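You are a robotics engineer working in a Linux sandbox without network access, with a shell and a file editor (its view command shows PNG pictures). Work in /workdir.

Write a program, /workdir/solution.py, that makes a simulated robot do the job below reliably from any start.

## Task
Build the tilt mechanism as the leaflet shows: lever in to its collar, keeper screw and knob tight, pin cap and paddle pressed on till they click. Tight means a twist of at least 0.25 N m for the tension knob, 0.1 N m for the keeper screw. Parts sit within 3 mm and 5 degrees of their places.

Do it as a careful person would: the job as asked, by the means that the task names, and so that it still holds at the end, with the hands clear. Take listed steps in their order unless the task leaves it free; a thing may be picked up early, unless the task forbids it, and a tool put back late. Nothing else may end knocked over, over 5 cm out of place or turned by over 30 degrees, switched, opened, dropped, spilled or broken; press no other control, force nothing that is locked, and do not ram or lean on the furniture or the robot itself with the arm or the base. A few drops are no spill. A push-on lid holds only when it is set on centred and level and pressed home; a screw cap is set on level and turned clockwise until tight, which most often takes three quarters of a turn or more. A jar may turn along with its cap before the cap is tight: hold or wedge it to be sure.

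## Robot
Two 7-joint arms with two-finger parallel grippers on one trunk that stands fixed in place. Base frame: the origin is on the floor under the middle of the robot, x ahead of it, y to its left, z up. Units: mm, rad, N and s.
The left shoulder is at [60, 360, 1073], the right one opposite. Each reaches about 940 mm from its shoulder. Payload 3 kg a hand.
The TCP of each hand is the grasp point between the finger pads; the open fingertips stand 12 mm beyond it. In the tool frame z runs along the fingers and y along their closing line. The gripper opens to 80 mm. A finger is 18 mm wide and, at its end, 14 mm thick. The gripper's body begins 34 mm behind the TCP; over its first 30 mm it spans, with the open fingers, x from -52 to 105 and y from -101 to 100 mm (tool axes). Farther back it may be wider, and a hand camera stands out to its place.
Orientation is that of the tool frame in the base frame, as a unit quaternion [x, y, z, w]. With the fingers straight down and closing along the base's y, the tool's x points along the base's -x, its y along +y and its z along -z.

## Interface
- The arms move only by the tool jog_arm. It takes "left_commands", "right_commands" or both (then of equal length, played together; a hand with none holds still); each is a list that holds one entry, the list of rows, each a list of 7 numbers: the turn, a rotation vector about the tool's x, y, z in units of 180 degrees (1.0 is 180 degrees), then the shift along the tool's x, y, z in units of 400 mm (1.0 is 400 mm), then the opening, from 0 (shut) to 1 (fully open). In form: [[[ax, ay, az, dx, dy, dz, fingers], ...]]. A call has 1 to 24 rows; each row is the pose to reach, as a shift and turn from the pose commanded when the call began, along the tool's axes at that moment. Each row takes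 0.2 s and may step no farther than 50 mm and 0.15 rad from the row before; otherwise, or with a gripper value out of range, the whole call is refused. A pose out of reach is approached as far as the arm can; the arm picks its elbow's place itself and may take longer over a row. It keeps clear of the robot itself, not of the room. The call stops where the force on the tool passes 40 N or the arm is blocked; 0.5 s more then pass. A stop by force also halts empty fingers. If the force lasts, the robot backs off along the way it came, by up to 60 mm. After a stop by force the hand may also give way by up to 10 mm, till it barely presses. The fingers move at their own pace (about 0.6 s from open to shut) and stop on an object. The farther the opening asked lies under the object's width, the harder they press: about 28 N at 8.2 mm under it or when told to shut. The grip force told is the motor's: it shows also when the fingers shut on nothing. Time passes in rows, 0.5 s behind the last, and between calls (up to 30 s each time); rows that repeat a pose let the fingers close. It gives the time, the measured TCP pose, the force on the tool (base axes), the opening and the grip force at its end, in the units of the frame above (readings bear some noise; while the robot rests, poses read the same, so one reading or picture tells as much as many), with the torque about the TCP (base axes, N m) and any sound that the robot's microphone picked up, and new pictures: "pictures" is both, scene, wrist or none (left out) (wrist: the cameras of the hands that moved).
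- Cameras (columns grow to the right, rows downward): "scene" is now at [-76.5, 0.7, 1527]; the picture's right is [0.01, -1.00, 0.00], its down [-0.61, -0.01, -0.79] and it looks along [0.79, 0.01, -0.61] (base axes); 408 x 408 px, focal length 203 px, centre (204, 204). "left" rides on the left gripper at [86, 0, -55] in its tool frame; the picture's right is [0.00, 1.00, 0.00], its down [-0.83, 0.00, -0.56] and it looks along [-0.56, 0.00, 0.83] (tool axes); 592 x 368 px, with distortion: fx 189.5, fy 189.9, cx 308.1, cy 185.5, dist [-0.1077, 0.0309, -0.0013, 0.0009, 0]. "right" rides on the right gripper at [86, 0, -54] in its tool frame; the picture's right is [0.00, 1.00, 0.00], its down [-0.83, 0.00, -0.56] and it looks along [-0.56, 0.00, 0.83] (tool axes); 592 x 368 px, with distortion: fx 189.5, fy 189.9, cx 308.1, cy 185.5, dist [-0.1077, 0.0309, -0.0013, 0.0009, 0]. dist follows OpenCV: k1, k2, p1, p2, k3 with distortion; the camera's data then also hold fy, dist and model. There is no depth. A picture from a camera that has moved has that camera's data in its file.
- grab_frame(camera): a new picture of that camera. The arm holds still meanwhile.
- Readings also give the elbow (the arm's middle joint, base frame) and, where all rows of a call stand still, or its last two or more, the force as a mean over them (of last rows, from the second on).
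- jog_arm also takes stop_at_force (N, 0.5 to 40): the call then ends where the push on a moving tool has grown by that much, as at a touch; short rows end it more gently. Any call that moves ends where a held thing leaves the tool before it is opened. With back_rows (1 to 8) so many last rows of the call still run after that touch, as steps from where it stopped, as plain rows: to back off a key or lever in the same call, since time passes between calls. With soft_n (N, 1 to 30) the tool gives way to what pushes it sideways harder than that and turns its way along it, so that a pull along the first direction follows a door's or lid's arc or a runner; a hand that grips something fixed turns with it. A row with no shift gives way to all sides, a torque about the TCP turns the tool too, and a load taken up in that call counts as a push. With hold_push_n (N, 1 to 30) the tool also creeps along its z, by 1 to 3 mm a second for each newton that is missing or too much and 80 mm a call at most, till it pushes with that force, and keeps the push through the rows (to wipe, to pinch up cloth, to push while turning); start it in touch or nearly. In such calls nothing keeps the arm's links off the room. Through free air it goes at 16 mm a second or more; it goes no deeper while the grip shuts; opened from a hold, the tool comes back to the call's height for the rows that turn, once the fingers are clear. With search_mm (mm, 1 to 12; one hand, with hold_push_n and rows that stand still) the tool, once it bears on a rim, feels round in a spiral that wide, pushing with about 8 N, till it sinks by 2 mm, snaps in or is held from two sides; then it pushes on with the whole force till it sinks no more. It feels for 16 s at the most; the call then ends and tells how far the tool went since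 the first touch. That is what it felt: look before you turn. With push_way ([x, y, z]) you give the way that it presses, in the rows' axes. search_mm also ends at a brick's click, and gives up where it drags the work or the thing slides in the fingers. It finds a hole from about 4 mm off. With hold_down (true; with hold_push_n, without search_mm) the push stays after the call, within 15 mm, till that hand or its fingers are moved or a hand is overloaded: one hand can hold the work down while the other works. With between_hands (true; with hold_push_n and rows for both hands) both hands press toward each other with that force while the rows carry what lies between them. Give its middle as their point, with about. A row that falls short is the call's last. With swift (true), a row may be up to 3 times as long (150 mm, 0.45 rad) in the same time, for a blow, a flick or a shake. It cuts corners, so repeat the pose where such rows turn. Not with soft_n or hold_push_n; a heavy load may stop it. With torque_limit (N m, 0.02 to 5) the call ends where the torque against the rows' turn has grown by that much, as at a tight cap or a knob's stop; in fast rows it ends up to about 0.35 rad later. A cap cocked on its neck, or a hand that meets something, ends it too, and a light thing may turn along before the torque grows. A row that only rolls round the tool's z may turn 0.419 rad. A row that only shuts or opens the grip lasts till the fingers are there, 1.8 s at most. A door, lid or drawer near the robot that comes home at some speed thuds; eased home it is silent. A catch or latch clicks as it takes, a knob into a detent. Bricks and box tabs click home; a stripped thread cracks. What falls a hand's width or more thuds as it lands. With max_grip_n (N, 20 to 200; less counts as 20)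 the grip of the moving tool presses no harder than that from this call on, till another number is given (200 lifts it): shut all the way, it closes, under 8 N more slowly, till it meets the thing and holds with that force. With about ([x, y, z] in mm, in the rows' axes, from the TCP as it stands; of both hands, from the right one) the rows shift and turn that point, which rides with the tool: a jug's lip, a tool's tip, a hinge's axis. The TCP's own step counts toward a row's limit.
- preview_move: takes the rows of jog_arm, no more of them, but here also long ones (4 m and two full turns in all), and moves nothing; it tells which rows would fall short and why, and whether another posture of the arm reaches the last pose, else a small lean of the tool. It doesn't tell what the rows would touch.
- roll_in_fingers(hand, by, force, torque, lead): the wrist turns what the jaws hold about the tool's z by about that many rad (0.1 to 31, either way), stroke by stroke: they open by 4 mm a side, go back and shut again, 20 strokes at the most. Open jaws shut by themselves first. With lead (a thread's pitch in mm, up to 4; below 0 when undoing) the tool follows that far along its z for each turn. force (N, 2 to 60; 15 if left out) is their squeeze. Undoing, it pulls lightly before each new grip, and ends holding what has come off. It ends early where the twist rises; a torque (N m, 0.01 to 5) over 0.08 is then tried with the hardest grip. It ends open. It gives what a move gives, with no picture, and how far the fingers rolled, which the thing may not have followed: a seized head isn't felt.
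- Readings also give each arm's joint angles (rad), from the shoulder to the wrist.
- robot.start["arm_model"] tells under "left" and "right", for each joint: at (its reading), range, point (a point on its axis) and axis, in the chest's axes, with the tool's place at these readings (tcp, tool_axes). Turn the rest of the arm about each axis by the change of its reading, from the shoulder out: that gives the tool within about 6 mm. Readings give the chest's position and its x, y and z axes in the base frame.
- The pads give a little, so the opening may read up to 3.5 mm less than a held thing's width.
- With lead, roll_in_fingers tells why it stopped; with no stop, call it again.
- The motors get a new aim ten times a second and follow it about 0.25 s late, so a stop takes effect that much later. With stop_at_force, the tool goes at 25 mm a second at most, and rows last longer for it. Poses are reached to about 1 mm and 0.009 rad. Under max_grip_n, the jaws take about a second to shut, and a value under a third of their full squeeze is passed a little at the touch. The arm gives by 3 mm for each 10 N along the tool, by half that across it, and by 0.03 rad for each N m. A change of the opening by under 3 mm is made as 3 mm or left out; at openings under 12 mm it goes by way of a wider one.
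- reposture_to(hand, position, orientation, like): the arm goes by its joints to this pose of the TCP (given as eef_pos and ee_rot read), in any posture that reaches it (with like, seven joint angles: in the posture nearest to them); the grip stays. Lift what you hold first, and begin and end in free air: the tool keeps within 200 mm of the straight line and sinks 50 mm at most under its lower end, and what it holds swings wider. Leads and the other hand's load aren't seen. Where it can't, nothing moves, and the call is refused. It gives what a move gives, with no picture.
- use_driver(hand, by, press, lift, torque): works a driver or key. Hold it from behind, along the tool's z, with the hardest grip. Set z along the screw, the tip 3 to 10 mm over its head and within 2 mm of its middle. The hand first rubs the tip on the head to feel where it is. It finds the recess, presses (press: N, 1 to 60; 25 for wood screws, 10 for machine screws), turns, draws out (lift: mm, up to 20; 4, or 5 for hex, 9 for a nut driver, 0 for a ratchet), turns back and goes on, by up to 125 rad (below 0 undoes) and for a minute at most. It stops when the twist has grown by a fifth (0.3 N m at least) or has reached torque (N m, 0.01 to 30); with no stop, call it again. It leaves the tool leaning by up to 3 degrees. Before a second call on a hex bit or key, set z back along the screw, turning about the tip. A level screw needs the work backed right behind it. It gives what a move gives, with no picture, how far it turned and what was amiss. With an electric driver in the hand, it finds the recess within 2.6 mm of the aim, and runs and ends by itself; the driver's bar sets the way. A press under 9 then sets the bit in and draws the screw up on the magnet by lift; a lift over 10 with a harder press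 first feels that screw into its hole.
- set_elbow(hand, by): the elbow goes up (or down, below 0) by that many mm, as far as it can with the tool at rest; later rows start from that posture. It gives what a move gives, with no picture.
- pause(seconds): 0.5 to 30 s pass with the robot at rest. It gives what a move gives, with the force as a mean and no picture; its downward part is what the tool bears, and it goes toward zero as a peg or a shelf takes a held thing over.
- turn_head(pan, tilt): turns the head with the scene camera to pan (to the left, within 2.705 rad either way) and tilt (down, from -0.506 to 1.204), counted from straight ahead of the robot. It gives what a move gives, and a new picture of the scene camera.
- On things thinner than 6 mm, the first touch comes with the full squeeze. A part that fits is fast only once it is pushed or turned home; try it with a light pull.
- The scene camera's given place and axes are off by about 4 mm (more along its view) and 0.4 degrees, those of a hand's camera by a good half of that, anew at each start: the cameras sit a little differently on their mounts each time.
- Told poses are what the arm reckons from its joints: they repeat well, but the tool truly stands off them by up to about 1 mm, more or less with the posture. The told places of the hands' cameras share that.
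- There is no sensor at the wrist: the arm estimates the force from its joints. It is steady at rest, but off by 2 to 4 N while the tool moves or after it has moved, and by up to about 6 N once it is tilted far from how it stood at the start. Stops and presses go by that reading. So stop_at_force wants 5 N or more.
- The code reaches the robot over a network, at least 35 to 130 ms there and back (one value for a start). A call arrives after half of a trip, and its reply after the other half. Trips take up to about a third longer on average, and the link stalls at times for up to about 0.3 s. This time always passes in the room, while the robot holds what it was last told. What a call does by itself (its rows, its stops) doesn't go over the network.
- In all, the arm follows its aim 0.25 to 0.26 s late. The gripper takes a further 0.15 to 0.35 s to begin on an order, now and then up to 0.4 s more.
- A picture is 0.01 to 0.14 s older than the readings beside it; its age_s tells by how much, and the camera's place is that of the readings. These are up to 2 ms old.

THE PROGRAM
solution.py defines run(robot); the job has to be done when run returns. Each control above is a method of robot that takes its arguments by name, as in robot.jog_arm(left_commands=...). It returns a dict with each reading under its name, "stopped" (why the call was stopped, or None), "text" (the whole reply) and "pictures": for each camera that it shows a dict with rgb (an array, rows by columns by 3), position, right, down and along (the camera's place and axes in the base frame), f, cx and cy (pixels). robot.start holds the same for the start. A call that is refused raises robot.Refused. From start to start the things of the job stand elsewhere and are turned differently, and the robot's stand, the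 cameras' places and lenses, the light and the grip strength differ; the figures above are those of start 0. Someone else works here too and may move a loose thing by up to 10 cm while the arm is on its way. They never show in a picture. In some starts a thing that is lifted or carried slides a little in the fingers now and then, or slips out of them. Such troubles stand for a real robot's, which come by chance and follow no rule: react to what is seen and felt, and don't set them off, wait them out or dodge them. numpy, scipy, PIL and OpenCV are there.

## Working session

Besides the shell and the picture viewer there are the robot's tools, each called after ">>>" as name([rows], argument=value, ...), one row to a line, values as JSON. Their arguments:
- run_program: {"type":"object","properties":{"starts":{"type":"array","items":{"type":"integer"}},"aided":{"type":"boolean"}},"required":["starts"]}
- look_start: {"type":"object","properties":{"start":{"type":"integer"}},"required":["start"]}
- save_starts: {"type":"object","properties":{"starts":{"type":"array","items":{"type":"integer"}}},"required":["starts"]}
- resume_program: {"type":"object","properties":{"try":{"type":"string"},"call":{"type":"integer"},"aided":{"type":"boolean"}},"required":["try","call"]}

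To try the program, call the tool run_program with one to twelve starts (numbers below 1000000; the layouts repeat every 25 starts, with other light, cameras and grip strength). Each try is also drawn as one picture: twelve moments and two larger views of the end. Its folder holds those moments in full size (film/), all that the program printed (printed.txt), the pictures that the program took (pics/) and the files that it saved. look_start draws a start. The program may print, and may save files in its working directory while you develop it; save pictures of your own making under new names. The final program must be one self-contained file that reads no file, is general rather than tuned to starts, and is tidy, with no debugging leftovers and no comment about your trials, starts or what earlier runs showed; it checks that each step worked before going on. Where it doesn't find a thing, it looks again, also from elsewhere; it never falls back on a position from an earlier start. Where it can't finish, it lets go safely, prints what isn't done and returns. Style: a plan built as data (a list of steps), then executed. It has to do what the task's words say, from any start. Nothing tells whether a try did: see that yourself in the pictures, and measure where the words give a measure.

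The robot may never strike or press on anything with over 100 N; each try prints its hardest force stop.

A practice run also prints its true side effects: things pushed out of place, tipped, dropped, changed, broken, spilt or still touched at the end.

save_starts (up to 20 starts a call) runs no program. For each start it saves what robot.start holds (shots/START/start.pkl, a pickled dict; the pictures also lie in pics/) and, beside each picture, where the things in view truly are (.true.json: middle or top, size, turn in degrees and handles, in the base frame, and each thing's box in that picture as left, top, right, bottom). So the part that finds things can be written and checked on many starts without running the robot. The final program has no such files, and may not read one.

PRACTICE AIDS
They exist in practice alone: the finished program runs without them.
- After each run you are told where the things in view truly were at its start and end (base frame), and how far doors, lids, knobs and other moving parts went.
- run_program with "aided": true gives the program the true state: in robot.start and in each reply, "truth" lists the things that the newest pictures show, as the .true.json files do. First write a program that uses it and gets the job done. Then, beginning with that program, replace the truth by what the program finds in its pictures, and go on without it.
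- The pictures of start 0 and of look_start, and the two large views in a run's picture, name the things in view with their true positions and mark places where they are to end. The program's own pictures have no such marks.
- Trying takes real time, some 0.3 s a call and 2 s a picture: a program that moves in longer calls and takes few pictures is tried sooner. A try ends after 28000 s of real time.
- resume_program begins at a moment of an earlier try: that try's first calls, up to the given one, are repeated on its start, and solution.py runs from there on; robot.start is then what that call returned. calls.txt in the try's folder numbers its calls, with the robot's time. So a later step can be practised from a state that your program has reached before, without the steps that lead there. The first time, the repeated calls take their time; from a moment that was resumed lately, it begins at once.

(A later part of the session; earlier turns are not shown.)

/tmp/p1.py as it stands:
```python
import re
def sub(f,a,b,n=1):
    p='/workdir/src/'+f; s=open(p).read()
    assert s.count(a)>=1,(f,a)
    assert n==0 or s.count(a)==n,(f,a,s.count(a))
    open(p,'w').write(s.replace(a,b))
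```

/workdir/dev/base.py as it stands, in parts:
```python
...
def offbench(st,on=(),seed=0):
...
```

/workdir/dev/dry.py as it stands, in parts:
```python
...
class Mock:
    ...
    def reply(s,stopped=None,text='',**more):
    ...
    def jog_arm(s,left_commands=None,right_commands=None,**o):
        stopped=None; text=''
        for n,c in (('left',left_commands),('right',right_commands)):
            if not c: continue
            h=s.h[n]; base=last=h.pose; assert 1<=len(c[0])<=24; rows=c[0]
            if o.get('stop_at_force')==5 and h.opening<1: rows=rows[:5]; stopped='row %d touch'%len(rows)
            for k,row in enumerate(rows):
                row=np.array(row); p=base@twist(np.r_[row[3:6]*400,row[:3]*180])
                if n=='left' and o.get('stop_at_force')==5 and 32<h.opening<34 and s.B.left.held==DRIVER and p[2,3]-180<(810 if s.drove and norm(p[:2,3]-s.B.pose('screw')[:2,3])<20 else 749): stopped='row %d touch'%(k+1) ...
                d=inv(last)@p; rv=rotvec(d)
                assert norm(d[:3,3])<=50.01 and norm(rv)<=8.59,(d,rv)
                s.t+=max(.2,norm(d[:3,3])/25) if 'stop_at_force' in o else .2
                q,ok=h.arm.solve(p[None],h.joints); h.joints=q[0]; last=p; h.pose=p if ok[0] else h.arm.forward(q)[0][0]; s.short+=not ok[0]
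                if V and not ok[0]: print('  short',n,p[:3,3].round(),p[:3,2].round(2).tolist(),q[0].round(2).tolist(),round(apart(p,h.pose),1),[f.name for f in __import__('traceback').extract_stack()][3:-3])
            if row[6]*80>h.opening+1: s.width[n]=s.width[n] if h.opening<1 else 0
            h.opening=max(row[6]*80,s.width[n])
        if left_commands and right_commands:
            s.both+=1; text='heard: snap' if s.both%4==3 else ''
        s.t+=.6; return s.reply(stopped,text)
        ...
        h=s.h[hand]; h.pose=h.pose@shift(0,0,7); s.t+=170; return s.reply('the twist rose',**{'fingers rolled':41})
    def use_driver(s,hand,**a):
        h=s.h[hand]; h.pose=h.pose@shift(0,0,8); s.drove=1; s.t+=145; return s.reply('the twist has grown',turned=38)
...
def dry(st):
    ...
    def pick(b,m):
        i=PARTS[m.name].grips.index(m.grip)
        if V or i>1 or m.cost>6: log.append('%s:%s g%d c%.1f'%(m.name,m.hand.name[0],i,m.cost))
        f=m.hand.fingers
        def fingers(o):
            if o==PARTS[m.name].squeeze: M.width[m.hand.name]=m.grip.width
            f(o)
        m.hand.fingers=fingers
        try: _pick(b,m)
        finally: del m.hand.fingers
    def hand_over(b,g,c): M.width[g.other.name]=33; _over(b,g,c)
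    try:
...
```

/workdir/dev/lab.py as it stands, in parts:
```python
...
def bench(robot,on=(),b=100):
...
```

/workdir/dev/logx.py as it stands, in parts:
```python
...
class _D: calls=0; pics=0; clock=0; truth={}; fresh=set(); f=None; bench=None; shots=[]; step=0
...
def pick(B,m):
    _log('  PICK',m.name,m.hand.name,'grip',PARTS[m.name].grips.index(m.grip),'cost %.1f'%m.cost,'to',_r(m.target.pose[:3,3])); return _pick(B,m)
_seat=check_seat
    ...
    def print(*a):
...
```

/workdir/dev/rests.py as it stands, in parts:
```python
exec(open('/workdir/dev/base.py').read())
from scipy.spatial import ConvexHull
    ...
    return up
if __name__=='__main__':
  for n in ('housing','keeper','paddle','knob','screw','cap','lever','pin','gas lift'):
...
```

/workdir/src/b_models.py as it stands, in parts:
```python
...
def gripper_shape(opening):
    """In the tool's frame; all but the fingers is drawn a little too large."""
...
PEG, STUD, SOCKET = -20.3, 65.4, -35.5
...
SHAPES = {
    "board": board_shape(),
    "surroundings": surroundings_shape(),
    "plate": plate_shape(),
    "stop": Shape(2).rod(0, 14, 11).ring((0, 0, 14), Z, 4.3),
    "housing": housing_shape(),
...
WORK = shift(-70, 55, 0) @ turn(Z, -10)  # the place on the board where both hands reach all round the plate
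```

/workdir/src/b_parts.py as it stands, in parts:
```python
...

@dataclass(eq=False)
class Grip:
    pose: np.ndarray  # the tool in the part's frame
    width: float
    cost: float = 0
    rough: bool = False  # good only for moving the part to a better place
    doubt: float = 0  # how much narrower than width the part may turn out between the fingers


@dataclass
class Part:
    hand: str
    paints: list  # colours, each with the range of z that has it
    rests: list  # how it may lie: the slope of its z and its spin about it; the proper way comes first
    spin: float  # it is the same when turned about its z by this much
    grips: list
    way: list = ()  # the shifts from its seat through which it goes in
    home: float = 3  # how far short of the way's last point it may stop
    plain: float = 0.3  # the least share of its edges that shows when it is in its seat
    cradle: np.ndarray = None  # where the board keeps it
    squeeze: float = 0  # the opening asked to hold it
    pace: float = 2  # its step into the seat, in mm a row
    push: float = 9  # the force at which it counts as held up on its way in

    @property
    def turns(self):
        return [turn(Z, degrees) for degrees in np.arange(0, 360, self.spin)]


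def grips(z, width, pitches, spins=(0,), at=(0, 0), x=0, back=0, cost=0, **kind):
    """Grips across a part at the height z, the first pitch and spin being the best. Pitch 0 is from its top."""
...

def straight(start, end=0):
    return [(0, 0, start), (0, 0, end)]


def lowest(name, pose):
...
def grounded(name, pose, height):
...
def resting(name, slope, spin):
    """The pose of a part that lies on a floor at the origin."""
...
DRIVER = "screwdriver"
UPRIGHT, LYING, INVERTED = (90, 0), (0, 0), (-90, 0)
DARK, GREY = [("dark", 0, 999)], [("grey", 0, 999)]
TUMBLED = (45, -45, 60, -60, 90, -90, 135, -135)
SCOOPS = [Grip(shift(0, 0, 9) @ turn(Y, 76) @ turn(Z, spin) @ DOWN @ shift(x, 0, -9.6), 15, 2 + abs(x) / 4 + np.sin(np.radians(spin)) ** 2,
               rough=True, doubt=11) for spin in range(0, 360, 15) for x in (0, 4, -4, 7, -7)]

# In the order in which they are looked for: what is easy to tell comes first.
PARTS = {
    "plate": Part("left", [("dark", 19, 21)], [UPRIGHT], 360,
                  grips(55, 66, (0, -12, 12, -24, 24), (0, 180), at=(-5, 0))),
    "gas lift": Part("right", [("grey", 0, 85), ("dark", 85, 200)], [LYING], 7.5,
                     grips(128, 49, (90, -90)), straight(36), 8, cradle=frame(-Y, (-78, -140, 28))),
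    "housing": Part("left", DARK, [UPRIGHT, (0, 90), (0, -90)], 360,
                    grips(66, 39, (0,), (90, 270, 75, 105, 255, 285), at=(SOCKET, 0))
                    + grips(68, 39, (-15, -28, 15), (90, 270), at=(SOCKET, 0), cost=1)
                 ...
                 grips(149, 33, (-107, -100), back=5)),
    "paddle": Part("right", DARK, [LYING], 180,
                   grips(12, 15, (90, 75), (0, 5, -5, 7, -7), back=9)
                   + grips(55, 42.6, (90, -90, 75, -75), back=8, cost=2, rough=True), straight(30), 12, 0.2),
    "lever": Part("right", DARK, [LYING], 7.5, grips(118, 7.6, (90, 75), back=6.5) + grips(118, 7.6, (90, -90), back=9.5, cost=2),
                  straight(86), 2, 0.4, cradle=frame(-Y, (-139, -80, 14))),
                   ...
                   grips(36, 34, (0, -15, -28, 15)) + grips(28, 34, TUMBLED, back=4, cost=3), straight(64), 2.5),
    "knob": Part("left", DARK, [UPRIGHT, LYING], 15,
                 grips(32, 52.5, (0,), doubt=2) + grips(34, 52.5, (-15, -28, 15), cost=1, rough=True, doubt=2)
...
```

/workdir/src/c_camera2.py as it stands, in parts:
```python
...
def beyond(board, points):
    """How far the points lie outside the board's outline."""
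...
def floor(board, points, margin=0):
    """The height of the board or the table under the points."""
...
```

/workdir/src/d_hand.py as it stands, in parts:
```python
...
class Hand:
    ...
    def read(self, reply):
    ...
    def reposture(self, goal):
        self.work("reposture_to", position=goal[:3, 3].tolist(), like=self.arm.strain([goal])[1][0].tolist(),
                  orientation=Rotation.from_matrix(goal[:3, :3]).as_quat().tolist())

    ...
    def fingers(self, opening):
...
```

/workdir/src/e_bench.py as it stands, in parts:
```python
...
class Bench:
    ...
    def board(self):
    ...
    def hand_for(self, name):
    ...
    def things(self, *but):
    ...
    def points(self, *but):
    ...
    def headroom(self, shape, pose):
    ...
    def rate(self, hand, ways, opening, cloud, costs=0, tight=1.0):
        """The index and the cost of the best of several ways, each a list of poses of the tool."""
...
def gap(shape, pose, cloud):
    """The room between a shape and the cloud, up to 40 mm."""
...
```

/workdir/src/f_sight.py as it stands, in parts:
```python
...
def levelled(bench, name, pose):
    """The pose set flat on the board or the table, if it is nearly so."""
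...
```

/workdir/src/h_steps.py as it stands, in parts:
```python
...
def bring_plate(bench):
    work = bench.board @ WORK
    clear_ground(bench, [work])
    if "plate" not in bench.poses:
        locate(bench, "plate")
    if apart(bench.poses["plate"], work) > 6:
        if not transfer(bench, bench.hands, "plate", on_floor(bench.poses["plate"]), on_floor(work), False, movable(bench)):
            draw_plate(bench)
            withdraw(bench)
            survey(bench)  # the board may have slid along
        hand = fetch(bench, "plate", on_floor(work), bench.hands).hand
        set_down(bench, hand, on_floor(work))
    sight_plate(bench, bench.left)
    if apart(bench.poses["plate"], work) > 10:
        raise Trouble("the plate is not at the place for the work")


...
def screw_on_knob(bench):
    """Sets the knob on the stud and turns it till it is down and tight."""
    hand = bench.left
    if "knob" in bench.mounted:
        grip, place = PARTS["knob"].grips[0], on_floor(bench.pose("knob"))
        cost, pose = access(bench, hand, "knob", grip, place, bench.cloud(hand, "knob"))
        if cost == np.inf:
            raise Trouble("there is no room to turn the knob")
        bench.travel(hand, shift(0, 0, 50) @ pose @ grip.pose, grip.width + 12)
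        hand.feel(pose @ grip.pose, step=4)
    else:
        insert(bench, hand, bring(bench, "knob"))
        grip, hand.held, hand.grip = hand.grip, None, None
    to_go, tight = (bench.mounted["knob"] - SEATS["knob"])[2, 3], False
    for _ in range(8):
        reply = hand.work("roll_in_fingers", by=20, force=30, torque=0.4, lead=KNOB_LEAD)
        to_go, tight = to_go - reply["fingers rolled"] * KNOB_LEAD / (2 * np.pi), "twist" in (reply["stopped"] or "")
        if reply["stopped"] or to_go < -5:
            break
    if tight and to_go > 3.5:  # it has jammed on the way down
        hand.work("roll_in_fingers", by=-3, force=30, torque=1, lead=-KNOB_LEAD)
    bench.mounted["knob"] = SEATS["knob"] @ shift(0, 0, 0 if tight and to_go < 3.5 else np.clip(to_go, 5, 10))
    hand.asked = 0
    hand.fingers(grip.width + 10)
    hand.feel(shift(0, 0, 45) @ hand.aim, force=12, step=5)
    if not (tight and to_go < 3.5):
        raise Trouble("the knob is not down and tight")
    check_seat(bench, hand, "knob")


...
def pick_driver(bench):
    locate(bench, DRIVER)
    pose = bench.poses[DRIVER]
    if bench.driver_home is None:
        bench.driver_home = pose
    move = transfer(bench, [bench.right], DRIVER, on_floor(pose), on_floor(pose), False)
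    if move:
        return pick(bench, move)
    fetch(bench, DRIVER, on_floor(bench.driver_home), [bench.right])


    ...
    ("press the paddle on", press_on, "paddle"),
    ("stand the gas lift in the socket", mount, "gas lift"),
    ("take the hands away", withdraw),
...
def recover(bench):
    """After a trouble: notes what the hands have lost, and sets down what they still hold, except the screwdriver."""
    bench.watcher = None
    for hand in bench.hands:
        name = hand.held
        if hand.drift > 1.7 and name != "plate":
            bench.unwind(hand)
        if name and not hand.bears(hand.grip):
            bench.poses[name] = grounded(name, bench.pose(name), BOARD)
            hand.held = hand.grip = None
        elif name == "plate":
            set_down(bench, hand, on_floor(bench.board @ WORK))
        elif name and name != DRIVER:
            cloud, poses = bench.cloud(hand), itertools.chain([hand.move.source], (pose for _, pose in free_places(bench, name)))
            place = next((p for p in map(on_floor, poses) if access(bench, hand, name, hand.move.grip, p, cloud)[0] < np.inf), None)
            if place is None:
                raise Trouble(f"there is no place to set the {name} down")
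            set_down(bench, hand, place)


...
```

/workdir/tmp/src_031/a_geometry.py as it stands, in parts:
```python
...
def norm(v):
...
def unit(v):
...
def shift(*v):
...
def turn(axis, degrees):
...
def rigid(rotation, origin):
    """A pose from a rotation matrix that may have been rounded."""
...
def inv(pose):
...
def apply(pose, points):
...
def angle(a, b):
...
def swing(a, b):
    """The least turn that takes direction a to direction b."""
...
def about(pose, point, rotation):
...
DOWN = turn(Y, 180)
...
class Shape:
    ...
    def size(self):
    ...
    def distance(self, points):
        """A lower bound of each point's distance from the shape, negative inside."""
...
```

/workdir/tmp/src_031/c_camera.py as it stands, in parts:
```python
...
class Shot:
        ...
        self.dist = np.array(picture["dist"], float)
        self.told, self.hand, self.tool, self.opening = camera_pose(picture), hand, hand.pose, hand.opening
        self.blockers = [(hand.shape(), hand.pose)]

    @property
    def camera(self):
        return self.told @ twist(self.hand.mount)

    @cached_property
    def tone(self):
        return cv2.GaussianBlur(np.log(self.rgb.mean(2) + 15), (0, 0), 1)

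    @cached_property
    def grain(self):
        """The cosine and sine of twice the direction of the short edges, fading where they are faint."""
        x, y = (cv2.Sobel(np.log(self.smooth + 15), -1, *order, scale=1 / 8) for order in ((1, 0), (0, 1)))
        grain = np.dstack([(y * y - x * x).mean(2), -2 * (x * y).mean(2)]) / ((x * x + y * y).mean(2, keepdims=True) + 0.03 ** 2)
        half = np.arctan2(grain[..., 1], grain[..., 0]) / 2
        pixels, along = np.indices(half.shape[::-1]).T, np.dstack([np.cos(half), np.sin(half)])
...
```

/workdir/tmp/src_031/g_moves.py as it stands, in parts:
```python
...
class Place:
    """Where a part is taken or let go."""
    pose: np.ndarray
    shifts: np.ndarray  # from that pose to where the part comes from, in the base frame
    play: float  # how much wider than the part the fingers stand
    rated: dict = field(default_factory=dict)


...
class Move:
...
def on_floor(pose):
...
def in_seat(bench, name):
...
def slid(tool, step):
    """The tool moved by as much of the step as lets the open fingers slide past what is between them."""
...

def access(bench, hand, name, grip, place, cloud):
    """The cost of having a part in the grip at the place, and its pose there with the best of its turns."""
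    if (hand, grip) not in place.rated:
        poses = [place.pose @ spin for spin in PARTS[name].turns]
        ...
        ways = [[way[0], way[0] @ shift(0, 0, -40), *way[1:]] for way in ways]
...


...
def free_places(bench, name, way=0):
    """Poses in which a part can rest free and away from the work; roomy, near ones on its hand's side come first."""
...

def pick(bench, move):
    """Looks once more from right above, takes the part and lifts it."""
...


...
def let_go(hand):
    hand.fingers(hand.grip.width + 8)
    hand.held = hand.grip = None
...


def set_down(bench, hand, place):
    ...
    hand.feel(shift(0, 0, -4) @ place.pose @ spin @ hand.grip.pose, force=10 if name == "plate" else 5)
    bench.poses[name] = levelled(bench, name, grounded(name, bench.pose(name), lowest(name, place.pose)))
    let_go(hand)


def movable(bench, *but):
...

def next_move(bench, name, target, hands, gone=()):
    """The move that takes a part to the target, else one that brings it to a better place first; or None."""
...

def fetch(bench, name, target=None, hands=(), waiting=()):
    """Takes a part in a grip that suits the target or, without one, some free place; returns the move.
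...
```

```bash
cd /workdir; cp -r src tmp/src_pre_planner; cat > /tmp/e2.py <<'E'
exec(open('/tmp/p1.py').read())
s=open('/workdir/src/g_moves.py').read()
a=s.index('def access('); b=s.index('def pick(')
s=s[:a]+'''def leaning(name, pose, grip, share):
    """The part tipped so that the hand stands more upright, by a share of the angle at which it would fall over."""
    corners, middle = apply(pose, SHAPES[name].corners), apply(pose, SHAPES[name].middle)
    side, feet = unit((pose @ grip.pose)[:3, 2] * (1, 1, 0) + 1e-6 * X), corners[corners[:, 2] < corners[:, 2].min() + 1]
    edge = feet[(feet @ side).argmax()]
    degrees = share * np.clip(np.degrees(np.arctan2((edge - middle) @ side, middle[2] - edge[2])), 0, 56)
    return grounded(name, about(pose, edge, turn(np.cross(Z, side), degrees)), edge[2] + 0.22 * degrees)


def access(bench, hand, name, grip, place, cloud):
    """The cost of having a part in the grip at the place, and its pose there with the best of its turns."""
    if (hand, grip) not in place.rated:
        turned = [place.pose @ spin for spin in PARTS[name].turns]
        for share in place.leans:
            poses = [leaning(name, pose, grip, share) if share else pose for pose in turned]
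            ways = [[slid(pose @ grip.pose, step) for step in place.shifts] for pose in poses]
            ways = [[way[0], way[0] @ shift(0, 0, -40), *way[1:]] for way in ways]
            best, cost = bench.rate(hand, ways, grip.width + min(place.play, grip.play), cloud)
            place.rated[hand, grip] = cost + 4 * share, None if best is None else poses[best]
            if best is not None:
                break
    return place.rated[hand, grip]


def from_above(name, grip, place):
    """Whether the hand would come anywhere near from above."""
    return ((place.pose[2, :3] @ PARTS[name].turns[:, :3, :3]) @ grip.pose[:3, 2]).min() < 0.8 * place.leans[-1] - 0.2


def transfer(bench, hands, name, source, target, rough, cloud):
    """The cheapest move of a part from one place to another, or None."""
    best = None
    for grip, hand in itertools.product(sorted(PARTS[name].grips, key=lambda g: g.cost), hands):
        if best and best.cost < grip.cost + 1.5:
            break
        if grip.rough and not (rough and from_above(name, grip, source) and from_above(name, grip, target)):
            continue
        cost = grip.cost
        for place in sorted((source, target), key=lambda p: -len(p.rated)):
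            cost += access(bench, hand, name, grip, place, cloud)[0] if cost < np.inf else 0
        if cost < (best.cost if best else np.inf):
            best = Move(cost, hand, name, grip, source.rated[hand, grip][1], target)
    return best


def free_spots(bench, name):
    """Spots that are free and away from the work; roomy, near ones on the side of the part's hand come first."""
    spots = apply(bench.board, list(itertools.product(range(-150, 61, 10), range(-550, 551, 10), [0])))
    spots[:, 2] = floor(bench.board, spots)
    radius = np.ptp(apply(resting(name, *PARTS[name].rests[0]), SHAPES[name].corners), axis=0)[:2].min() / 2
    room = np.minimum(cKDTree(bench.points(name)[:, :2]).query(spots[:, :2])[0], np.abs(beyond(bench.board, spots)) + 15) - radius
    across = np.maximum(-bench.hand_for(name).side * spots[:, 1] + spots[:, 0] - 760, 0)
    merit = np.minimum(room, 70) - 0.08 * norm(spots - bench.middle(name)) - 0.5 * across
    merit[(room < 24) | (norm(spots - (bench.board @ WORK)[:3, 3]) < 190 + radius)] = -np.inf
    for _ in range(6):
        if merit.max() > -np.inf:
            spot = spots[merit.argmax()]
            merit[norm(spots - spot) < 60] = -np.inf
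            yield spot


def free_poses(bench, name, spot, rests):
    """The poses in which a part can lie at the spot."""
    shape, cloud = SHAPES[name], bench.points(name)
    for rest in rests:
        for yaw in range(0, 1 if PARTS[name].spin < 180 and abs(rest[0]) == 90 else 360, 30):
            pose = shift(spot) @ turn(Z, yaw) @ resting(name, *rest)
            if gap(shape, pose, cloud) > 15 and np.ptp(floor(bench.board, apply(pose, shape.corners), -4)) == 0:
                yield pose


def routes(bench, name, source, onward, spot, cloud):
    """Yields the cheapest first move of the routes with one, two, three stopovers at the spot, or None if there is none."""
    own, rests = bench.hand_for(name), PARTS[name].rests
    stations = [on_floor(pose) for pose in free_poses(bench, name, spot, rests)]
    goals, rough = [(onward, 0)], False
    while True:
        reached = {}
        for station, (goal, rest) in itertools.product(stations, goals):
            move = station not in reached and transfer(bench, [own], name, station, goal or station, rough, cloud)
            if move:
                reached[station] = move.cost + rest
        goals = [(replace(station, leans=(0, 0.5, 0.8), rated={}), rest) for station, rest in sorted(reached.items(), key=lambda r: r[1])]
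        moves = ((transfer(bench, [own, own.other], name, source, goal, True, cloud), rest) for goal, rest in goals)
        moves = itertools.islice((replace(move, cost=move.cost + rest) for move, rest in moves if move), 6)
        yield min(moves, key=lambda move: move.cost, default=None)
        stations, rough = [station for station in stations if station not in reached], True


def stopover(bench, name, onward, cloud):
    """The first of the fewest moves after which a part's own hand can take it to the onward place; or None."""
    source = on_floor(bench.poses[name])
    for place, hands, rough in [(source, bench.hands, True)] + [(onward, [bench.hand_for(name)], False)] * bool(onward):
        if not transfer(bench, hands, name, place, place, rough, cloud):
            return None
    ways = [routes(bench, name, source, onward, spot, cloud) for spot in free_spots(bench, name)]
    return next(filter(None, map(next, ways + ways[:3] + ways[:2])), None)


'''+s[b:]
a=s.index('def next_move('); b=s.index('def fetch(')
s=s[:a]+'''def direct_move(bench, name, target, hands, gone=()):
    """The move that takes a part straight to the target if the things named in gone were away, or None."""
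    return transfer(bench, hands, name, on_floor(bench.poses[name]), replace(target, rated={}), False, bench.points(name, *gone))


def next_move(bench, name, target, hands, gone=()):
    """The move that takes a part to the target, else one that brings it to a better place first; or None."""
    loose = bench.points(name, "plate", "board", *bench.mounted, *gone)
    if target and min(gap(SHAPES[name], shift(step) @ target.pose, loose) for step in target.shifts) < 2:
        return None
    direct = target and direct_move(bench, name, target, hands, gone)
    leans = PARTS[name].rests[0] == UPRIGHT and 6 < angle(bench.poses[name][:3, 2], Z) < 45
    if direct and not leans:
        return direct
    return stopover(bench, name, target and replace(target, rated={}), bench.points(name, *gone)) or direct


'''+s[b:]
open('/workdir/src/g_moves.py','w').write(s)
sub('g_moves.py','''@dataclass
class Place:''','''@dataclass(eq=False)
class Place:''')
sub('g_moves.py','''    play: float  # how much wider than the part the fingers stand
''','''    play: float  # how much wider than the part the fingers stand
    leans: tuple = (0,)  # how far the part may lean when it is let go, as shares of the angle at which it would fall over
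''')
sub('g_moves.py','grip.width + 12','grip.width + grip.play',0)
sub('g_moves.py','''    hand.fingers(hand.grip.width + 8)''','''    hand.fingers(hand.grip.width + min(hand.grip.play, 8))''')
sub('g_moves.py','''    bench.poses[name] = levelled(bench, name, grounded(name, bench.pose(name), lowest(name, place.pose)))
''','''    bench.poses[name] = place.pose
''')
sub('b_parts.py','''    doubt: float = 0  # how much narrower than width the part may turn out between the fingers
''','''    doubt: float = 0  # how much narrower than width the part may turn out between the fingers
    play: float = 12  # how much wider the fingers stand as they come down
''')
sub('b_parts.py','''    @property
    def turns(self):
        return [turn(Z, degrees) for degrees in np.arange(0, 360, self.spin)]''','''    @cached_property
    def turns(self):
        return np.array([turn(Z, degrees) for degrees in np.arange(0, 360, self.spin)])''')
sub('h_steps.py','''        if not transfer(bench, bench.hands, "plate", on_floor(bench.poses["plate"]), on_floor(work), False, movable(bench)):''','''        if not direct_move(bench, "plate", on_floor(work), bench.hands, movable(bench)):''')
sub('h_steps.py','''    move = transfer(bench, [bench.right], DRIVER, on_floor(pose), on_floor(pose), False)''','''    move = direct_move(bench, DRIVER, on_floor(pose), [bench.right])''')
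sub('h_steps.py','''            cloud, poses = bench.cloud(hand), itertools.chain([hand.move.source], (pose for _, pose in free_places(bench, name)))
''','''            free = (pose for spot in free_spots(bench, name) for pose in free_poses(bench, name, spot, PARTS[name].rests))
            cloud, poses = bench.cloud(hand), itertools.chain([hand.move.source], free)
''')
sub('b_parts.py','''[UPRIGHT, (0, 90), (0, -90)], 360,
                    grips(66''','''[UPRIGHT, *SIDES, INVERTED, (-49, 0), (-38, 180)], 360,
                    grips(66''')
sub('b_parts.py','''[UPRIGHT, (0, 90), (0, -90)], 360,
                   grips(38''','''[UPRIGHT, *SIDES, INVERTED, (56, 0), (-54, 0)], 360,
                   grips(38''')
sub('b_parts.py','''UPRIGHT, LYING, INVERTED = (90, 0), (0, 0), (-90, 0)
''','''UPRIGHT, LYING, INVERTED, SIDES = (90, 0), (0, 0), (-90, 0), [(0, 90), (0, -90), (0, 180)]
''')
sub('b_parts.py','"knob": Part("left", DARK, [UPRIGHT, LYING], 15','"knob": Part("left", DARK, [UPRIGHT, LYING, INVERTED], 15')
sub('b_parts.py','"lever": Part("right", DARK, [LYING], 7.5','"lever": Part("right", DARK, [(-2, 0)], 7.5')
sub('b_parts.py','"paddle": Part("right", DARK, [LYING], 180','"paddle": Part("right", DARK, [LYING, (0, 90)], 180')
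E
python3 /tmp/e2.py
cat > dev/mc.py <<'E'
"""Monte-Carlo of the regrasp planner: python3 dev/mc.py NAME N [seed]"""
exec(open('/workdir/dev/base.py').read())
ORDER=['stop','housing','pin','cap','spring','sleeve','washer','knob','lever','keeper','screw',DRIVER,'paddle','gas lift']
def scene(name,seed,rest=None):
    rng=np.random.default_rng(seed); st=int(rng.integers(20)); on=['plate']+[n for n in ORDER[:ORDER.index(name)] if n!=DRIVER]
    B=offbench(st,on); home=B.poses[name]; part=PARTS[name]
    rest=part.rests[rng.integers(len(part.rests))] if rest is None else rest
    for _ in range(999):
        a,b=apply(home,SHAPES[name].middle),B.poses['plate'][:3,3]
        c=a+(b-a)*rng.uniform(0,.8)+rng.normal(0,35,3); c[2]=floor(B.board,c)
        pose=shift(c)@turn(Z,rng.uniform(0,360))@resting(name,*rest); cor=apply(pose,SHAPES[name].corners)
        if np.ptp(floor(B.board,cor))==0 and cor[:,0].min()>550 and gap(SHAPES[name],pose,B.points(name))>1 and min(s.distance(apply(inv(p),apply(pose,SHAPES[name].cloud))).min() for s,p in B.things(name))>0: break
    B.poses[name]=pose; return B,home,rest,st
def solve(B,name,home):
    log=[]; target=on_floor(home) if name==DRIVER else in_seat(B,name); hands=[B.hand_for(name)]
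    for _ in range(6):
        m=next_move(B,name,target,hands)
        if m:
            log.append('%s%d'%(m.hand.name[0],PARTS[name].grips.index(m.grip)))
            if m.target.pose is target.pose: return True,log
            B.poses[name]=m.target.pose; continue
        ends=[B.middle(name),target.pose[:3,3]]
        others=sorted(movable(B,name),key=lambda o:norm(B.middle(o)-ends).min())[:4]
        bl=next((o for i,o in enumerate(others) if next_move(B,name,target,hands,others[:i+1])),None)
        m=bl and next_move(B,bl,None,())
        if not m: break
        log.append('aside:'+bl); B.poses[bl]=m.target.pose
    src=on_floor(B.poses[name]); ok=transfer(B,B.hands,name,src,src,True,B.points(name))
    near={n:round(gap(SHAPES[name],B.poses[name],apply(B.pose(n),SHAPES[n].cloud))) for n in [*B.poses,*B.mounted] if n!=name}
    return False,log+['no route' if ok else 'no grip',str({k:v for k,v in near.items() if v<40})]
if __name__=='__main__':
  for name in sys.argv[1].split(','):
    name=name.replace('_',' '); n=int(sys.argv[2]); s0=int(sys.argv[3]) if len(sys.argv)>3 else 0; good=0; T=[]; M=[]
    for seed in range(s0,s0+n):
        B,home,rest,st=scene(name,seed,PARTS[name].rests[seed%len(PARTS[name].rests)]); p=B.poses[name]; t=time.time(); ok,log=solve(B,name,home); good+=ok; T.append(time.time()-t); M.append(len(log))
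        if not ok or os.environ.get('V'): print(' ',name,seed,rest,(apply(p,SHAPES[name].middle)-B.board[:3,3])[:2].round(),ok,' '.join(log),'%.0fs'%T[-1],flush=True)
    print(name,good,'/',n,'time mean %.0f max %.0f moves %.1f'%(np.mean(T),max(T),np.mean(M)),flush=True)
E
export OMP_NUM_THREADS=1; (V=1 timeout 550 python3 dev/mc.py stop,cap,spring,sleeve,washer 6 > /tmp/mc1.txt 2>&1 &) ; V=1 timeout 550 python3 dev/mc.py pin,lever,screw,paddle,gas_lift,screwdriver 6 > /tmp/mc2.txt 2>&1; sleep 5; cat /tmp/mc1.txt /tmp/mc2.txt | cut -c1-170
```

```text
  stop 0 (90, 0) [-61. 241.] True l3 l0 2s
  stop 1 (0, 0) [-27. 179.] False no grip {'plate': 34, 'housing': 35} 1s
  stop 2 (90, 0) [ 41. 244.] True l0 0s
  stop 3 (0, 0) [ 25. 206.] True l6 l0 1s
  stop 4 (90, 0) [ 30. 178.] True l0 0s
  stop 5 (0, 0) [ -2. 256.] True aside:housing l6 l0 2s
stop 5 / 6 time mean 1 max 2 moves 1.8
  cap 0 (90, 0) [ 79. -76.] True r0 0s
  cap 1 (0, 0) [-41. -88.] True r7 r4 1s
  cap 2 (-90, 0) [-34. -69.] True r8 r5 2s
  cap 3 (90, 0) [-46. -93.] True r1 r0 3s
  cap 4 (0, 0) [  44. -155.] True r5 0s
  cap 5 (-90, 0) [-46. -73.] True r8 r4 2s
cap 6 / 6 time mean 1 max 3 moves 1.7
  spring 0 (90, 0) [ 49. 217.] True l0 0s
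  spring 1 (0, 0) [ -9. 160.] True l9 l5 1s
  spring 2 (90, 0) [ 42. 146.] True l0 0s
  spring 3 (0, 0) [ 79. 223.] True l5 0s
  spring 4 (90, 0) [ 90. 215.] True l1 0s
  spring 5 (0, 0) [ 23. 243.] True l5 0s
spring 6 / 6 time mean 0 max 1 moves 1.2
  sleeve 0 (90, 0) [-123.  374.] True l0 0s
  sleeve 1 (0, 0) [-113.  213.] True l7 l0 1s
  sleeve 2 (90, 0) [-64. 252.] True l0 0s
  sleeve 3 (0, 0) [-61. 254.] True l7 l0 1s
  sleeve 4 (90, 0) [-94. 325.] True l0 0s
  sleeve 5 (0, 0) [-88. 213.] True l5 l0 1s
sleeve 6 / 6 time mean 1 max 1 moves 1.5
  washer 0 (90, 0) [  3. 270.] True l1 0s
  washer 1 (90, 0) [-28. 159.] True l1 0s
  washer 2 (90, 0) [-35. 175.] True l1 0s
  washer 3 (90, 0) [ -3. 254.] True l1 0s
  washer 4 (90, 0) [ 27. 238.] True l1 0s
  washer 5 (90, 0) [-56. 165.] True l1 0s
washer 6 / 6 time mean 0 max 0 moves 1.0
  pin 0 (3, 0) [-114.  245.] True l2 0s
  pin 1 (3, 0) [-74. 297.] True l2 0s
  pin 2 (3, 0) [-97. 291.] True l3 l2 0s
  pin 3 (3, 0) [-107.  251.] True l3 l2 1s
  pin 4 (3, 0) [-50. 235.] True l2 0s
  pin 5 (3, 0) [-122.  243.] True l2 0s
pin 6 / 6 time mean 0 max 1 moves 1.3
  lever 0 (-2, 0) [ -74. -100.] True r2 0s
  lever 1 (-2, 0) [-58. -80.] True r0 0s
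  lever 2 (-2, 0) [ -82. -110.] False no grip {'board': 3, 'plate': 5, 'keeper': 13, 'gas lift': 12, 'paddle': 14} 1s
  lever 3 (-2, 0) [-123. -158.] True r0 0s
  lever 4 (-2, 0) [-115. -151.] False no grip {'board': 3, 'plate': 13, 'gas lift': 16} 1s
  lever 5 (-2, 0) [-135. -180.] True r2 0s
lever 4 / 6 time mean 0 max 1 moves 1.3
  screw 0 (14, 0) [-100.  -88.] True r73 r0 3s
  screw 1 (-90, 0) [ -76. -109.] True r122 r121 r0 10s
  screw 2 (14, 0) [-180. -222.] False no grip {'board': 30} 1s
  screw 3 (-90, 0) [-157. -169.] True r121 r0 2s
  screw 4 (14, 0) [ -16. -211.] True r17 r0 3s
  screw 5 (-90, 0) [-78. -96.] True r127 r0 2s
screw 5 / 6 time mean 4 max 10 moves 2.2
  paddle 0 (0, 0) [   3. -181.] True r2 0s
  paddle 1 (0, 90) [-41. -63.] False no grip {'plate': 4, 'cap': 36} 0s
  paddle 2 (0, 0) [  10. -196.] True r0 0s
  paddle 3 (0, 90) [  -5. -214.] False no grip {'board': 30, 'gas lift': 16, 'screwdriver': 22} 0s
  paddle 4 (0, 0) [  31. -102.] True r0 0s
  paddle 5 (0, 90) [ -43. -136.] False no grip {'board': 12, 'gas lift': 14} 0s
paddle 3 / 6 time mean 0 max 0 moves 1.5
  gas lift 0 (0, 0) [ -70. -193.] False no grip {'board': 5, 'screwdriver': 24, 'paddle': 9} 0s
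  gas lift 1 (0, 0) [-62. -89.] True r0 0s
  gas lift 2 (0, 0) [ -63. -105.] False no grip {'board': 12, 'plate': 23, 'screwdriver': 32, 'lever': 10, 'paddle': 18} 0s
  gas lift 3 (0, 0) [  26. -147.] False no grip {'board': 16, 'plate': 5, 'screwdriver': 11} 0s
  gas lift 4 (0, 0) [ -68. -107.] False no grip {'board': 4, 'plate': 15, 'screwdriver': 32, 'lever': 10, 'paddle': 21} 0s
  gas lift 5 (0, 0) [-47. -79.] True r0 0s
gas lift 2 / 6 time mean 0 max 0 moves 1.7
  screwdriver 0 (4, 0) [  67. -181.] True r0 0s
  screwdriver 1 (4, 0) [ -13. -124.] False no grip {'board': 15, 'gas lift': 15, 'lever': 36} 0s
  screwdriver 2 (4, 0) [  28. -111.] True r0 0s
  screwdriver 3 (4, 0) [  63. -212.] False aside:paddle aside:paddle aside:paddle aside:paddle aside:paddle aside:paddle no route {'board': 27, 'surroundings': 34, 'gas l
  screwdriver 4 (4, 0) [ -12. -111.] True r0 0s
  screwdriver 5 (4, 0) [  15. -137.] True r0 0s
screwdriver 4 / 6 time mean 1 max 3 moves 2.3
```

```bash
cd /workdir; cat > /tmp/e3.py <<'E'
exec(open('/tmp/p1.py').read())
s=open('/workdir/src/b_parts.py').read()
s=s.replace('''def straight(start''','''def any_way(name, heights, width, spins=(0,), at=(0, 0), backs=(9,), xs=(0,), **kind):
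    """Rough grips from all round for a part that has fallen awkwardly; the first of each kind of value is the best."""
    hand, cloud = gripper_shape(width + 7), SHAPES[name].cloud
    found = [grip for (i, z), (j, back), (k, x) in itertools.product(*map(enumerate, (heights, backs, xs)))
             for pitch in range(0, 360, 15)
             for grip in grips(z, width, [pitch], spins, at, x, back, 6 + i + j + k, rough=True, play=7, **kind)]
    return [grip for grip in found if hand.distance(apply(inv(grip.pose), cloud)).min() > 1]


def straight(start''')
s+='''
for name, *sizes in [
        ("gas lift", (124, 108, 140), 49, (0,), (0, 0), (2, 8)),
        ("housing", (30, 15, 42), 57.6, (0, 180), (-30, 0), (2, 10)),
        ("housing", (30,), 57.6, (0, 180), (-55, 0), (2, 10)),
        ("housing", (68,), 39, (90, 270, 45, 135, 225, 315), (SOCKET, 0), (4, 9)),
        (DRIVER, (149, 175, 125), 33, (0,), (0, 0), (5, 9)),
        ("paddle", (12,), 15, (0, 30, 60, 90, 120, 150), (0, 0), (9,)),
        ("paddle", (55,), 42.6, (0,), (0, 0), (9,)),
        ("paddle", (55, 68), 15.4, (90,), (0, 0), (2, 10)),
        ("lever", (118, 95, 145, 60, 170, 35), 7.6, (0,), (0, 0), (9.5,), (0, 5, -5)),
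        ("pin", (60, 40, 20), 7.8, (0,), (0, 0), (9.5,), (0, 5, -5)),
        ("pin", (85,), 15.8, (0,), (0, 0), (9,), (0, 5, -5)),
        ("washer", (3,), 34.2, (0,), (0, 0), (10.4,), (0, 6, -6)),
        ("stop", (7, 11), 22, (0,), (0, 0), (9,), (0, 5, -5)),
        ("cap", (9, 13, 4), 16.8, (0,), (0, 0), (9,), (0, 5, -5)),
        ("keeper", (30,), 15.2, (0, 180), (-13.5, 0), (4, 10), (0, 5, -5)),
        ("keeper", (33,), 25.3, (90, 270), (-13.5, 0), (9,), (0, 5, -5)),
        ("sleeve", (26, 10), 46, (0,), (0, 0), (4, 9)),
        ("spring", (28, 11), 34, (0,), (0, 0), (4, 9)),
        ("knob", (28, 14), 52.5, (0,), (0, 0), (4, 9)),
        ("screw", (13.4,), 9.6, (0,), (0, 0), (9.6,), (0, 6, -6))]:
    PARTS[name].grips += any_way(name, *sizes)
'''
open('/workdir/src/b_parts.py','w').write(s)
E
python3 /tmp/e3.py; export OMP_NUM_THREADS=1; python3 - <<'E'
import time; t=time.time()
exec(open('/workdir/dev/base.py').read())
print(time.time()-t,{n:len(p.grips) for n,p in PARTS.items()})
E
(timeout 560 python3 dev/mc.py stop,cap,spring,sleeve,washer,knob,housing 24 > /tmp/mc1.txt 2>&1 &) ; timeout 560 python3 dev/mc.py pin,lever,paddle,gas_lift,keeper,screw 24 > /tmp/mc2.txt 2>&1; sleep 5; cat /tmp/mc1.txt /tmp/mc2.txt | cut -c1-170
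```

```text
1.1051292419433594 {'plate': 10, 'gas lift': 34, 'housing': 238, 'screwdriver': 66, 'paddle': 194, 'lever': 191, 'pin': 220, 'washer': 74, 'stop': 151, 'cap': 228, 'keeper': 345, 'sleeve': 106, 'spring': 108, 'knob': 102, 'screw': 202}
  stop 13 (0, 0) [-143.  250.] False no grip {'board': 27, 'housing': 9, 'pin': 15} 14s
  stop 17 (0, 0) [-28. 158.] False no grip {'plate': 7, 'housing': 5} 13s
stop 22 / 24 time mean 3 max 14 moves 1.8
  cap 10 (0, 0) [ -44. -129.] False no grip {'board': 13, 'keeper': 4, 'gas lift': 10} 11s
  cap 12 (90, 0) [ -61. -189.] False no grip {'board': 9, 'gas lift': 1} 27s
  cap 13 (0, 0) [90. 11.] False no grip {'plate': 22} 12s
  cap 22 (0, 0) [-122. -343.] False no grip {'board': 8, 'lever': 23, 'gas lift': 13} 12s
cap 20 / 24 time mean 6 max 27 moves 1.7
spring 24 / 24 time mean 1 max 4 moves 1.2
sleeve 24 / 24 time mean 1 max 4 moves 1.5
washer 24 / 24 time mean 0 max 0 moves 1.0
pin 24 / 24 time mean 1 max 3 moves 1.5
lever 24 / 24 time mean 1 max 3 moves 1.5
  paddle 12 (0, 0) [-82. -90.] False no grip {'board': 8, 'plate': 28, 'gas lift': 29, 'lever': 33} 1s
  paddle 21 (0, 90) [-95. -43.] False no grip {'plate': 3, 'lever': 19} 2s
paddle 22 / 24 time mean 1 max 6 moves 1.6
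  gas lift 23 (0, 0) [ -66. -202.] False no grip {'board': 5, 'screwdriver': 26, 'paddle': 21} 3s
gas lift 23 / 24 time mean 1 max 3 moves 1.3
  keeper 0 (90, 0) [-93. -61.] False no grip {'board': 27, 'plate': 11, 'lever': 11} 9s
  keeper 1 (0, 90) [-59. -93.] False no grip {'board': 25, 'plate': 20, 'gas lift': 19} 1s
  keeper 9 (0, -90) [-62. -95.] False no grip {'board': 28, 'plate': 30, 'gas lift': 19} 1s
  keeper 23 (0, -90) [-95. -79.] False no grip {'board': 8, 'plate': 25, 'lever': 33} 1s
keeper 20 / 24 time mean 6 max 38 moves 2.2
  screw 2 (14, 0) [-180. -222.] False no grip {'board': 30} 1s
  screw 8 (14, 0) [-119.  -60.] False no grip {'board': 18, 'plate': 17, 'lever': 32} 8s
  screw 13 (-90, 0) [-131.  -80.] False no grip {'board': 9, 'plate': 26, 'lever': 33} 4s
  screw 18 (14, 0) [-98. -82.] False no grip {'board': 27, 'plate': 29, 'lever': 37} 8s
  screw 20 (14, 0) [-98. -79.] False no grip {'board': 27, 'plate': 31} 8s
  screw 22 (14, 0) [-69. -60.] False no grip {'plate': 12} 8s
  screw 23 (-90, 0) [-103. -278.] False no grip {'board': 10, 'gas lift': 2} 2s
screw 17 / 24 time mean 4 max 11 moves 2.1
```

```bash
cd /workdir; pgrep -af mc.py; cat /tmp/mc1.txt | tail -8 | cut -c1-170; tail -28 src/b_parts.py | head -8
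```

```text
sleeve 24 / 24 time mean 1 max 4 moves 1.5
washer 24 / 24 time mean 0 max 0 moves 1.0
knob 24 / 24 time mean 4 max 13 moves 2.0
  housing 1 (0, 90) [ 76. 190.] False no grip {'surroundings': 31, 'plate': 27} 2s
  housing 10 (0, 180) [ 75. 194.] False no grip {'plate': 26} 1s
  housing 13 (-38, 180) [-49. 230.] False no grip {'plate': 28, 'spring': 28} 2s
  housing 20 (-38, 180) [-62. 201.] False no grip {'plate': 26, 'spring': 25, 'washer': 39} 2s
housing 20 / 24 time mean 1 max 3 moves 1.6
    "screw": Part("right", [("speck", 0, 99)], [(14, 0), INVERTED], 15,
                  grips(13.4, 9.6, (76,), x=5.5, back=8.3) + SCOOPS
                  + [grip for x in (0, 5, -5) for grip in grips(5, 4.7, (155, 180, 205), x=x, back=6.5, cost=2 + abs(x), rough=True)],
                  [(0.5, 0, 17), (0.5, 0, 10), (0, 0, 7.5)], 2, pace=0.8, push=6),
}

for name, *sizes in [
        ("gas lift", (124, 108, 140), 49, (0,), (0, 0), (2, 8)),
```

```bash
cd /workdir; cat > /tmp/e4.py <<'E'
exec(open('/tmp/p1.py').read())
s=open('/workdir/src/b_parts.py').read()
a=s.index('def any_way'); b=s.index('def straight(')
s=s[:a]+'''def any_way(name, closing, width, centres, backs=(9,), xs=(0,)):
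    """Rough grips from all round a closing line; of each kind of value the first is the best."""
    hand, cloud = gripper_shape(width + 7), SHAPES[name].cloud
    found = [Grip(shift(centre) @ swing(Y, sign * unit(closing)) @ turn(Y, pitch) @ DOWN @ shift(x, 0, -back), width, 6 + i + j + k, True, 1, 7)
             for (i, centre), (j, back), (k, x) in itertools.product(*map(enumerate, (centres, backs, xs)))
             for sign in (1, -1)[:1 + (PARTS[name].spin == 360)] for pitch in range(0, 360, 15)]
    return [grip for grip in found if hand.distance(apply(inv(grip.pose), cloud)).min() > 1]


def along(*heights):
    return np.outer(heights, Z)


'''+s[b:]
a=s.index('for name, *sizes in [')
s=s[:a]+'''# For parts that have fallen awkwardly: the closing line, the width, and where the pads may lie.
ASIDE = (0, 5, -5)
for part_name, *pinch in [
        ("gas lift", Y, 49, along(124, 108, 140), (2, 8)),
        ("housing", Y, 57.6, [(-30, 0, 30), (-30, 0, 14), (-30, 0, 42), (-55, 0, 30), (-6, 0, 30)], (2, 10)),
        ("housing", X, 39, [(SOCKET, 0, 68)], (4, 9)),
        ("housing", Z, 50.7, [(-4, 0, 25.3), (-4, 18, 25.3), (-4, -18, 25.3)], (4,)),
        (DRIVER, Y, 33, along(149, 175, 125), (5, 9)),
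        ("paddle", Y, 15, along(12)),
        ("paddle", Y, 42.6, along(55)),
        ("paddle", X, 15.4, along(55, 68, 12), (2, 10)),
        ("lever", Y, 7.6, along(118, 95, 145, 60, 170, 35), (9.5,), ASIDE),
        ("pin", Y, 7.8, along(60, 40, 20), (9.5,), ASIDE),
        ("pin", Y, 15.8, along(85), (9,), ASIDE),
        ("stop", Y, 22, along(7, 11), (9,), ASIDE),
        ("cap", Y, 16.8, along(9, 13, 4), (9,), ASIDE),
        ("keeper", Y, 15.2, [(-13.5, 0, 30)], (4, 10), ASIDE),
        ("keeper", X, 25.3, [(-13.5, 0, 33)], (9,), ASIDE),
        ("sleeve", Y, 46, along(26, 10), (4, 9)),
        ("spring", Y, 34, along(28, 11), (4, 9)),
        ("knob", Y, 52.5, along(28, 14), (4, 9)),
        ("screw", Y, 9.6, along(13.4), (9.6,), ASIDE)]:
    PARTS[part_name].grips += any_way(part_name, *pinch)
'''
a=s.index('SCOOPS = ['); b=s.index('# In the order in which')
s=s[:a]+'\n'+s[b:]
s=s.replace('back=8.3) + SCOOPS','back=8.3)')
open('/workdir/src/b_parts.py','w').write(s)
sub('g_moves.py','''    rated: dict = field(default_factory=dict)
''','''    scoops: list = field(default_factory=list)  # further grips for the part as it lies here
    rated: dict = field(default_factory=dict)
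''')
sub('g_moves.py','''    best = None
    for grip, hand in itertools.product(sorted(PARTS[name].grips, key=lambda g: g.cost), hands):''','''    best, same_side_up = None, (source.pose[2, :3] @ PARTS[name].turns[:, :3, :3] @ target.pose[2, :3]).max() > 0.8
    for grip, hand in itertools.product(sorted(PARTS[name].grips + source.scoops * int(same_side_up), key=lambda g: g.cost), hands):''')
sub('g_moves.py','''def free_spots(''','''def scoops(bench, name, cloud):
    """Rough grips on a small part from whichever side has room; it may turn as the fingers close."""
    pose, shape, hand, found = bench.poses[name], SHAPES[name], bench.left, []
    corners, cloud = apply(pose, shape.corners), cloud[norm(cloud - pose[:3, 3]) < 330]
    centre = (corners.min(0) + corners.max(0)) / 2
    for yaw, pitch, x in itertools.product(range(0, 360, 15), (0, -15, 15, -30, 30, -45), (0, 4, -4, 7, -7)):
        tool = turn(Z, yaw) @ turn(Y, pitch) @ DOWN
        across = (corners - centre) @ tool[:3, 1]
        width = np.ptp(across)
        tool = shift(centre) @ tool @ shift(x, (across.min() + across.max()) / 2, -9.6)
        rise = max(1 - bench.headroom(hand.shape(width + 8), tool), 0)
        tool = shift(0, 0, rise) @ tool
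        room = min(gap(hand.shape(width + 8), shift(0, 0, up) @ tool, cloud) for up in (0, 20))
        if rise < 0.15 * np.ptp(corners[:, 2]) and room > 1 and hand.shape(width + 8).distance(apply(inv(tool), corners)).min() > 1:
            cost = 4 + abs(pitch) / 15 + abs(x) / 4 + 2 * width / shape.size.min() + 4 / (room + 1)
            found.append(Grip(inv(pose) @ tool, width, cost, True, width - shape.size.min() / 2, 8 + 4 * (room > 4)))
    return sorted(found, key=lambda grip: grip.cost)[:80]


def free_spots(''')
sub('g_moves.py','''    source = on_floor(bench.poses[name])
    for place, hands, rough in''','''    source = replace(on_floor(bench.poses[name]), scoops=scoops(bench, name, cloud) if SHAPES[name].size.max() < 60 else [])
    for place, hands, rough in''')
E
python3 /tmp/e4.py; sed -i "s/log.append('%s%d'%(m.hand.name\[0\],PARTS\[name\].grips.index(m.grip)))/log.append('%s%s'%(m.hand.name[0],PARTS[name].grips.index(m.grip) if m.grip in PARTS[name].grips else 'S'))/; s/src=on_floor(B.poses\[name\]); ok/src=replace(on_floor(B.poses[name]),scoops=scoops(B,name,B.points(name)) if SHAPES[name].size.max()<60 else []); ok/" dev/mc.py
sed -i "s/'grip',PARTS\[m.name\].grips.index(m.grip),/'grip',PARTS[m.name].grips.index(m.grip) if m.grip in PARTS[m.name].grips else 'S','w %.0f'%m.grip.width,'lean %.0f'%angle((m.source@m.grip.pose)[:3,2],-Z),/" dev/logx.py
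sed -i "s/i=PARTS\[m.name\].grips.index(m.grip)/i=PARTS[m.name].grips.index(m.grip) if m.grip in PARTS[m.name].grips else 999/" dev/dry.py
python3 - <<'E'
s=open('/workdir/dev/dry.py').read()
if 'reposture_to' not in s:
    s=s.replace("    def use_driver(","""    def reposture_to(s,hand,position,orientation,like):
        h=s.h[hand]; h.pose=rigid(Rotation.from_quat(orientation).as_matrix(),position); h.joints=np.array(like); s.t+=3; return s.reply()
    def use_driver(""").replace("32<h.opening<34","28<h.opening<30").replace("M.width[g.other.name]=33","M.width[g.other.name]=c[0].width")
    open('/workdir/dev/dry.py','w').write(s)
E
export OMP_NUM_THREADS=1
(timeout 570 python3 dev/mc.py stop,cap,housing 24 > /tmp/mc1.txt 2>&1 &) ; timeout 570 python3 dev/mc.py screw,keeper 24 > /tmp/mc2.txt 2>&1; sleep 5; cat /tmp/mc1.txt /tmp/mc2.txt | cut -c1-170
```

```text
stop 24 / 24 time mean 6 max 32 moves 1.9
  cap 12 (90, 0) [ -61. -189.] False no grip {'board': 9, 'gas lift': 1} 35s
  cap 13 (0, 0) [90. 11.] False no grip {'plate': 22} 32s
cap 22 / 24 time mean 7 max 35 moves 1.7
housing 24 / 24 time mean 1 max 3 moves 1.6
  screw 8 (14, 0) [-119.  -60.] False no grip {'board': 18, 'plate': 17, 'lever': 32} 6s
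  screw 13 (-90, 0) [-131.  -80.] False no grip {'board': 9, 'plate': 26, 'lever': 33} 8s
  screw 22 (14, 0) [-69. -60.] False no grip {'plate': 12} 7s
  screw 23 (-90, 0) [-103. -278.] False no grip {'board': 10, 'gas lift': 2} 5s
screw 20 / 24 time mean 5 max 15 moves 2.1
keeper 24 / 24 time mean 10 max 43 moves 2.3
```

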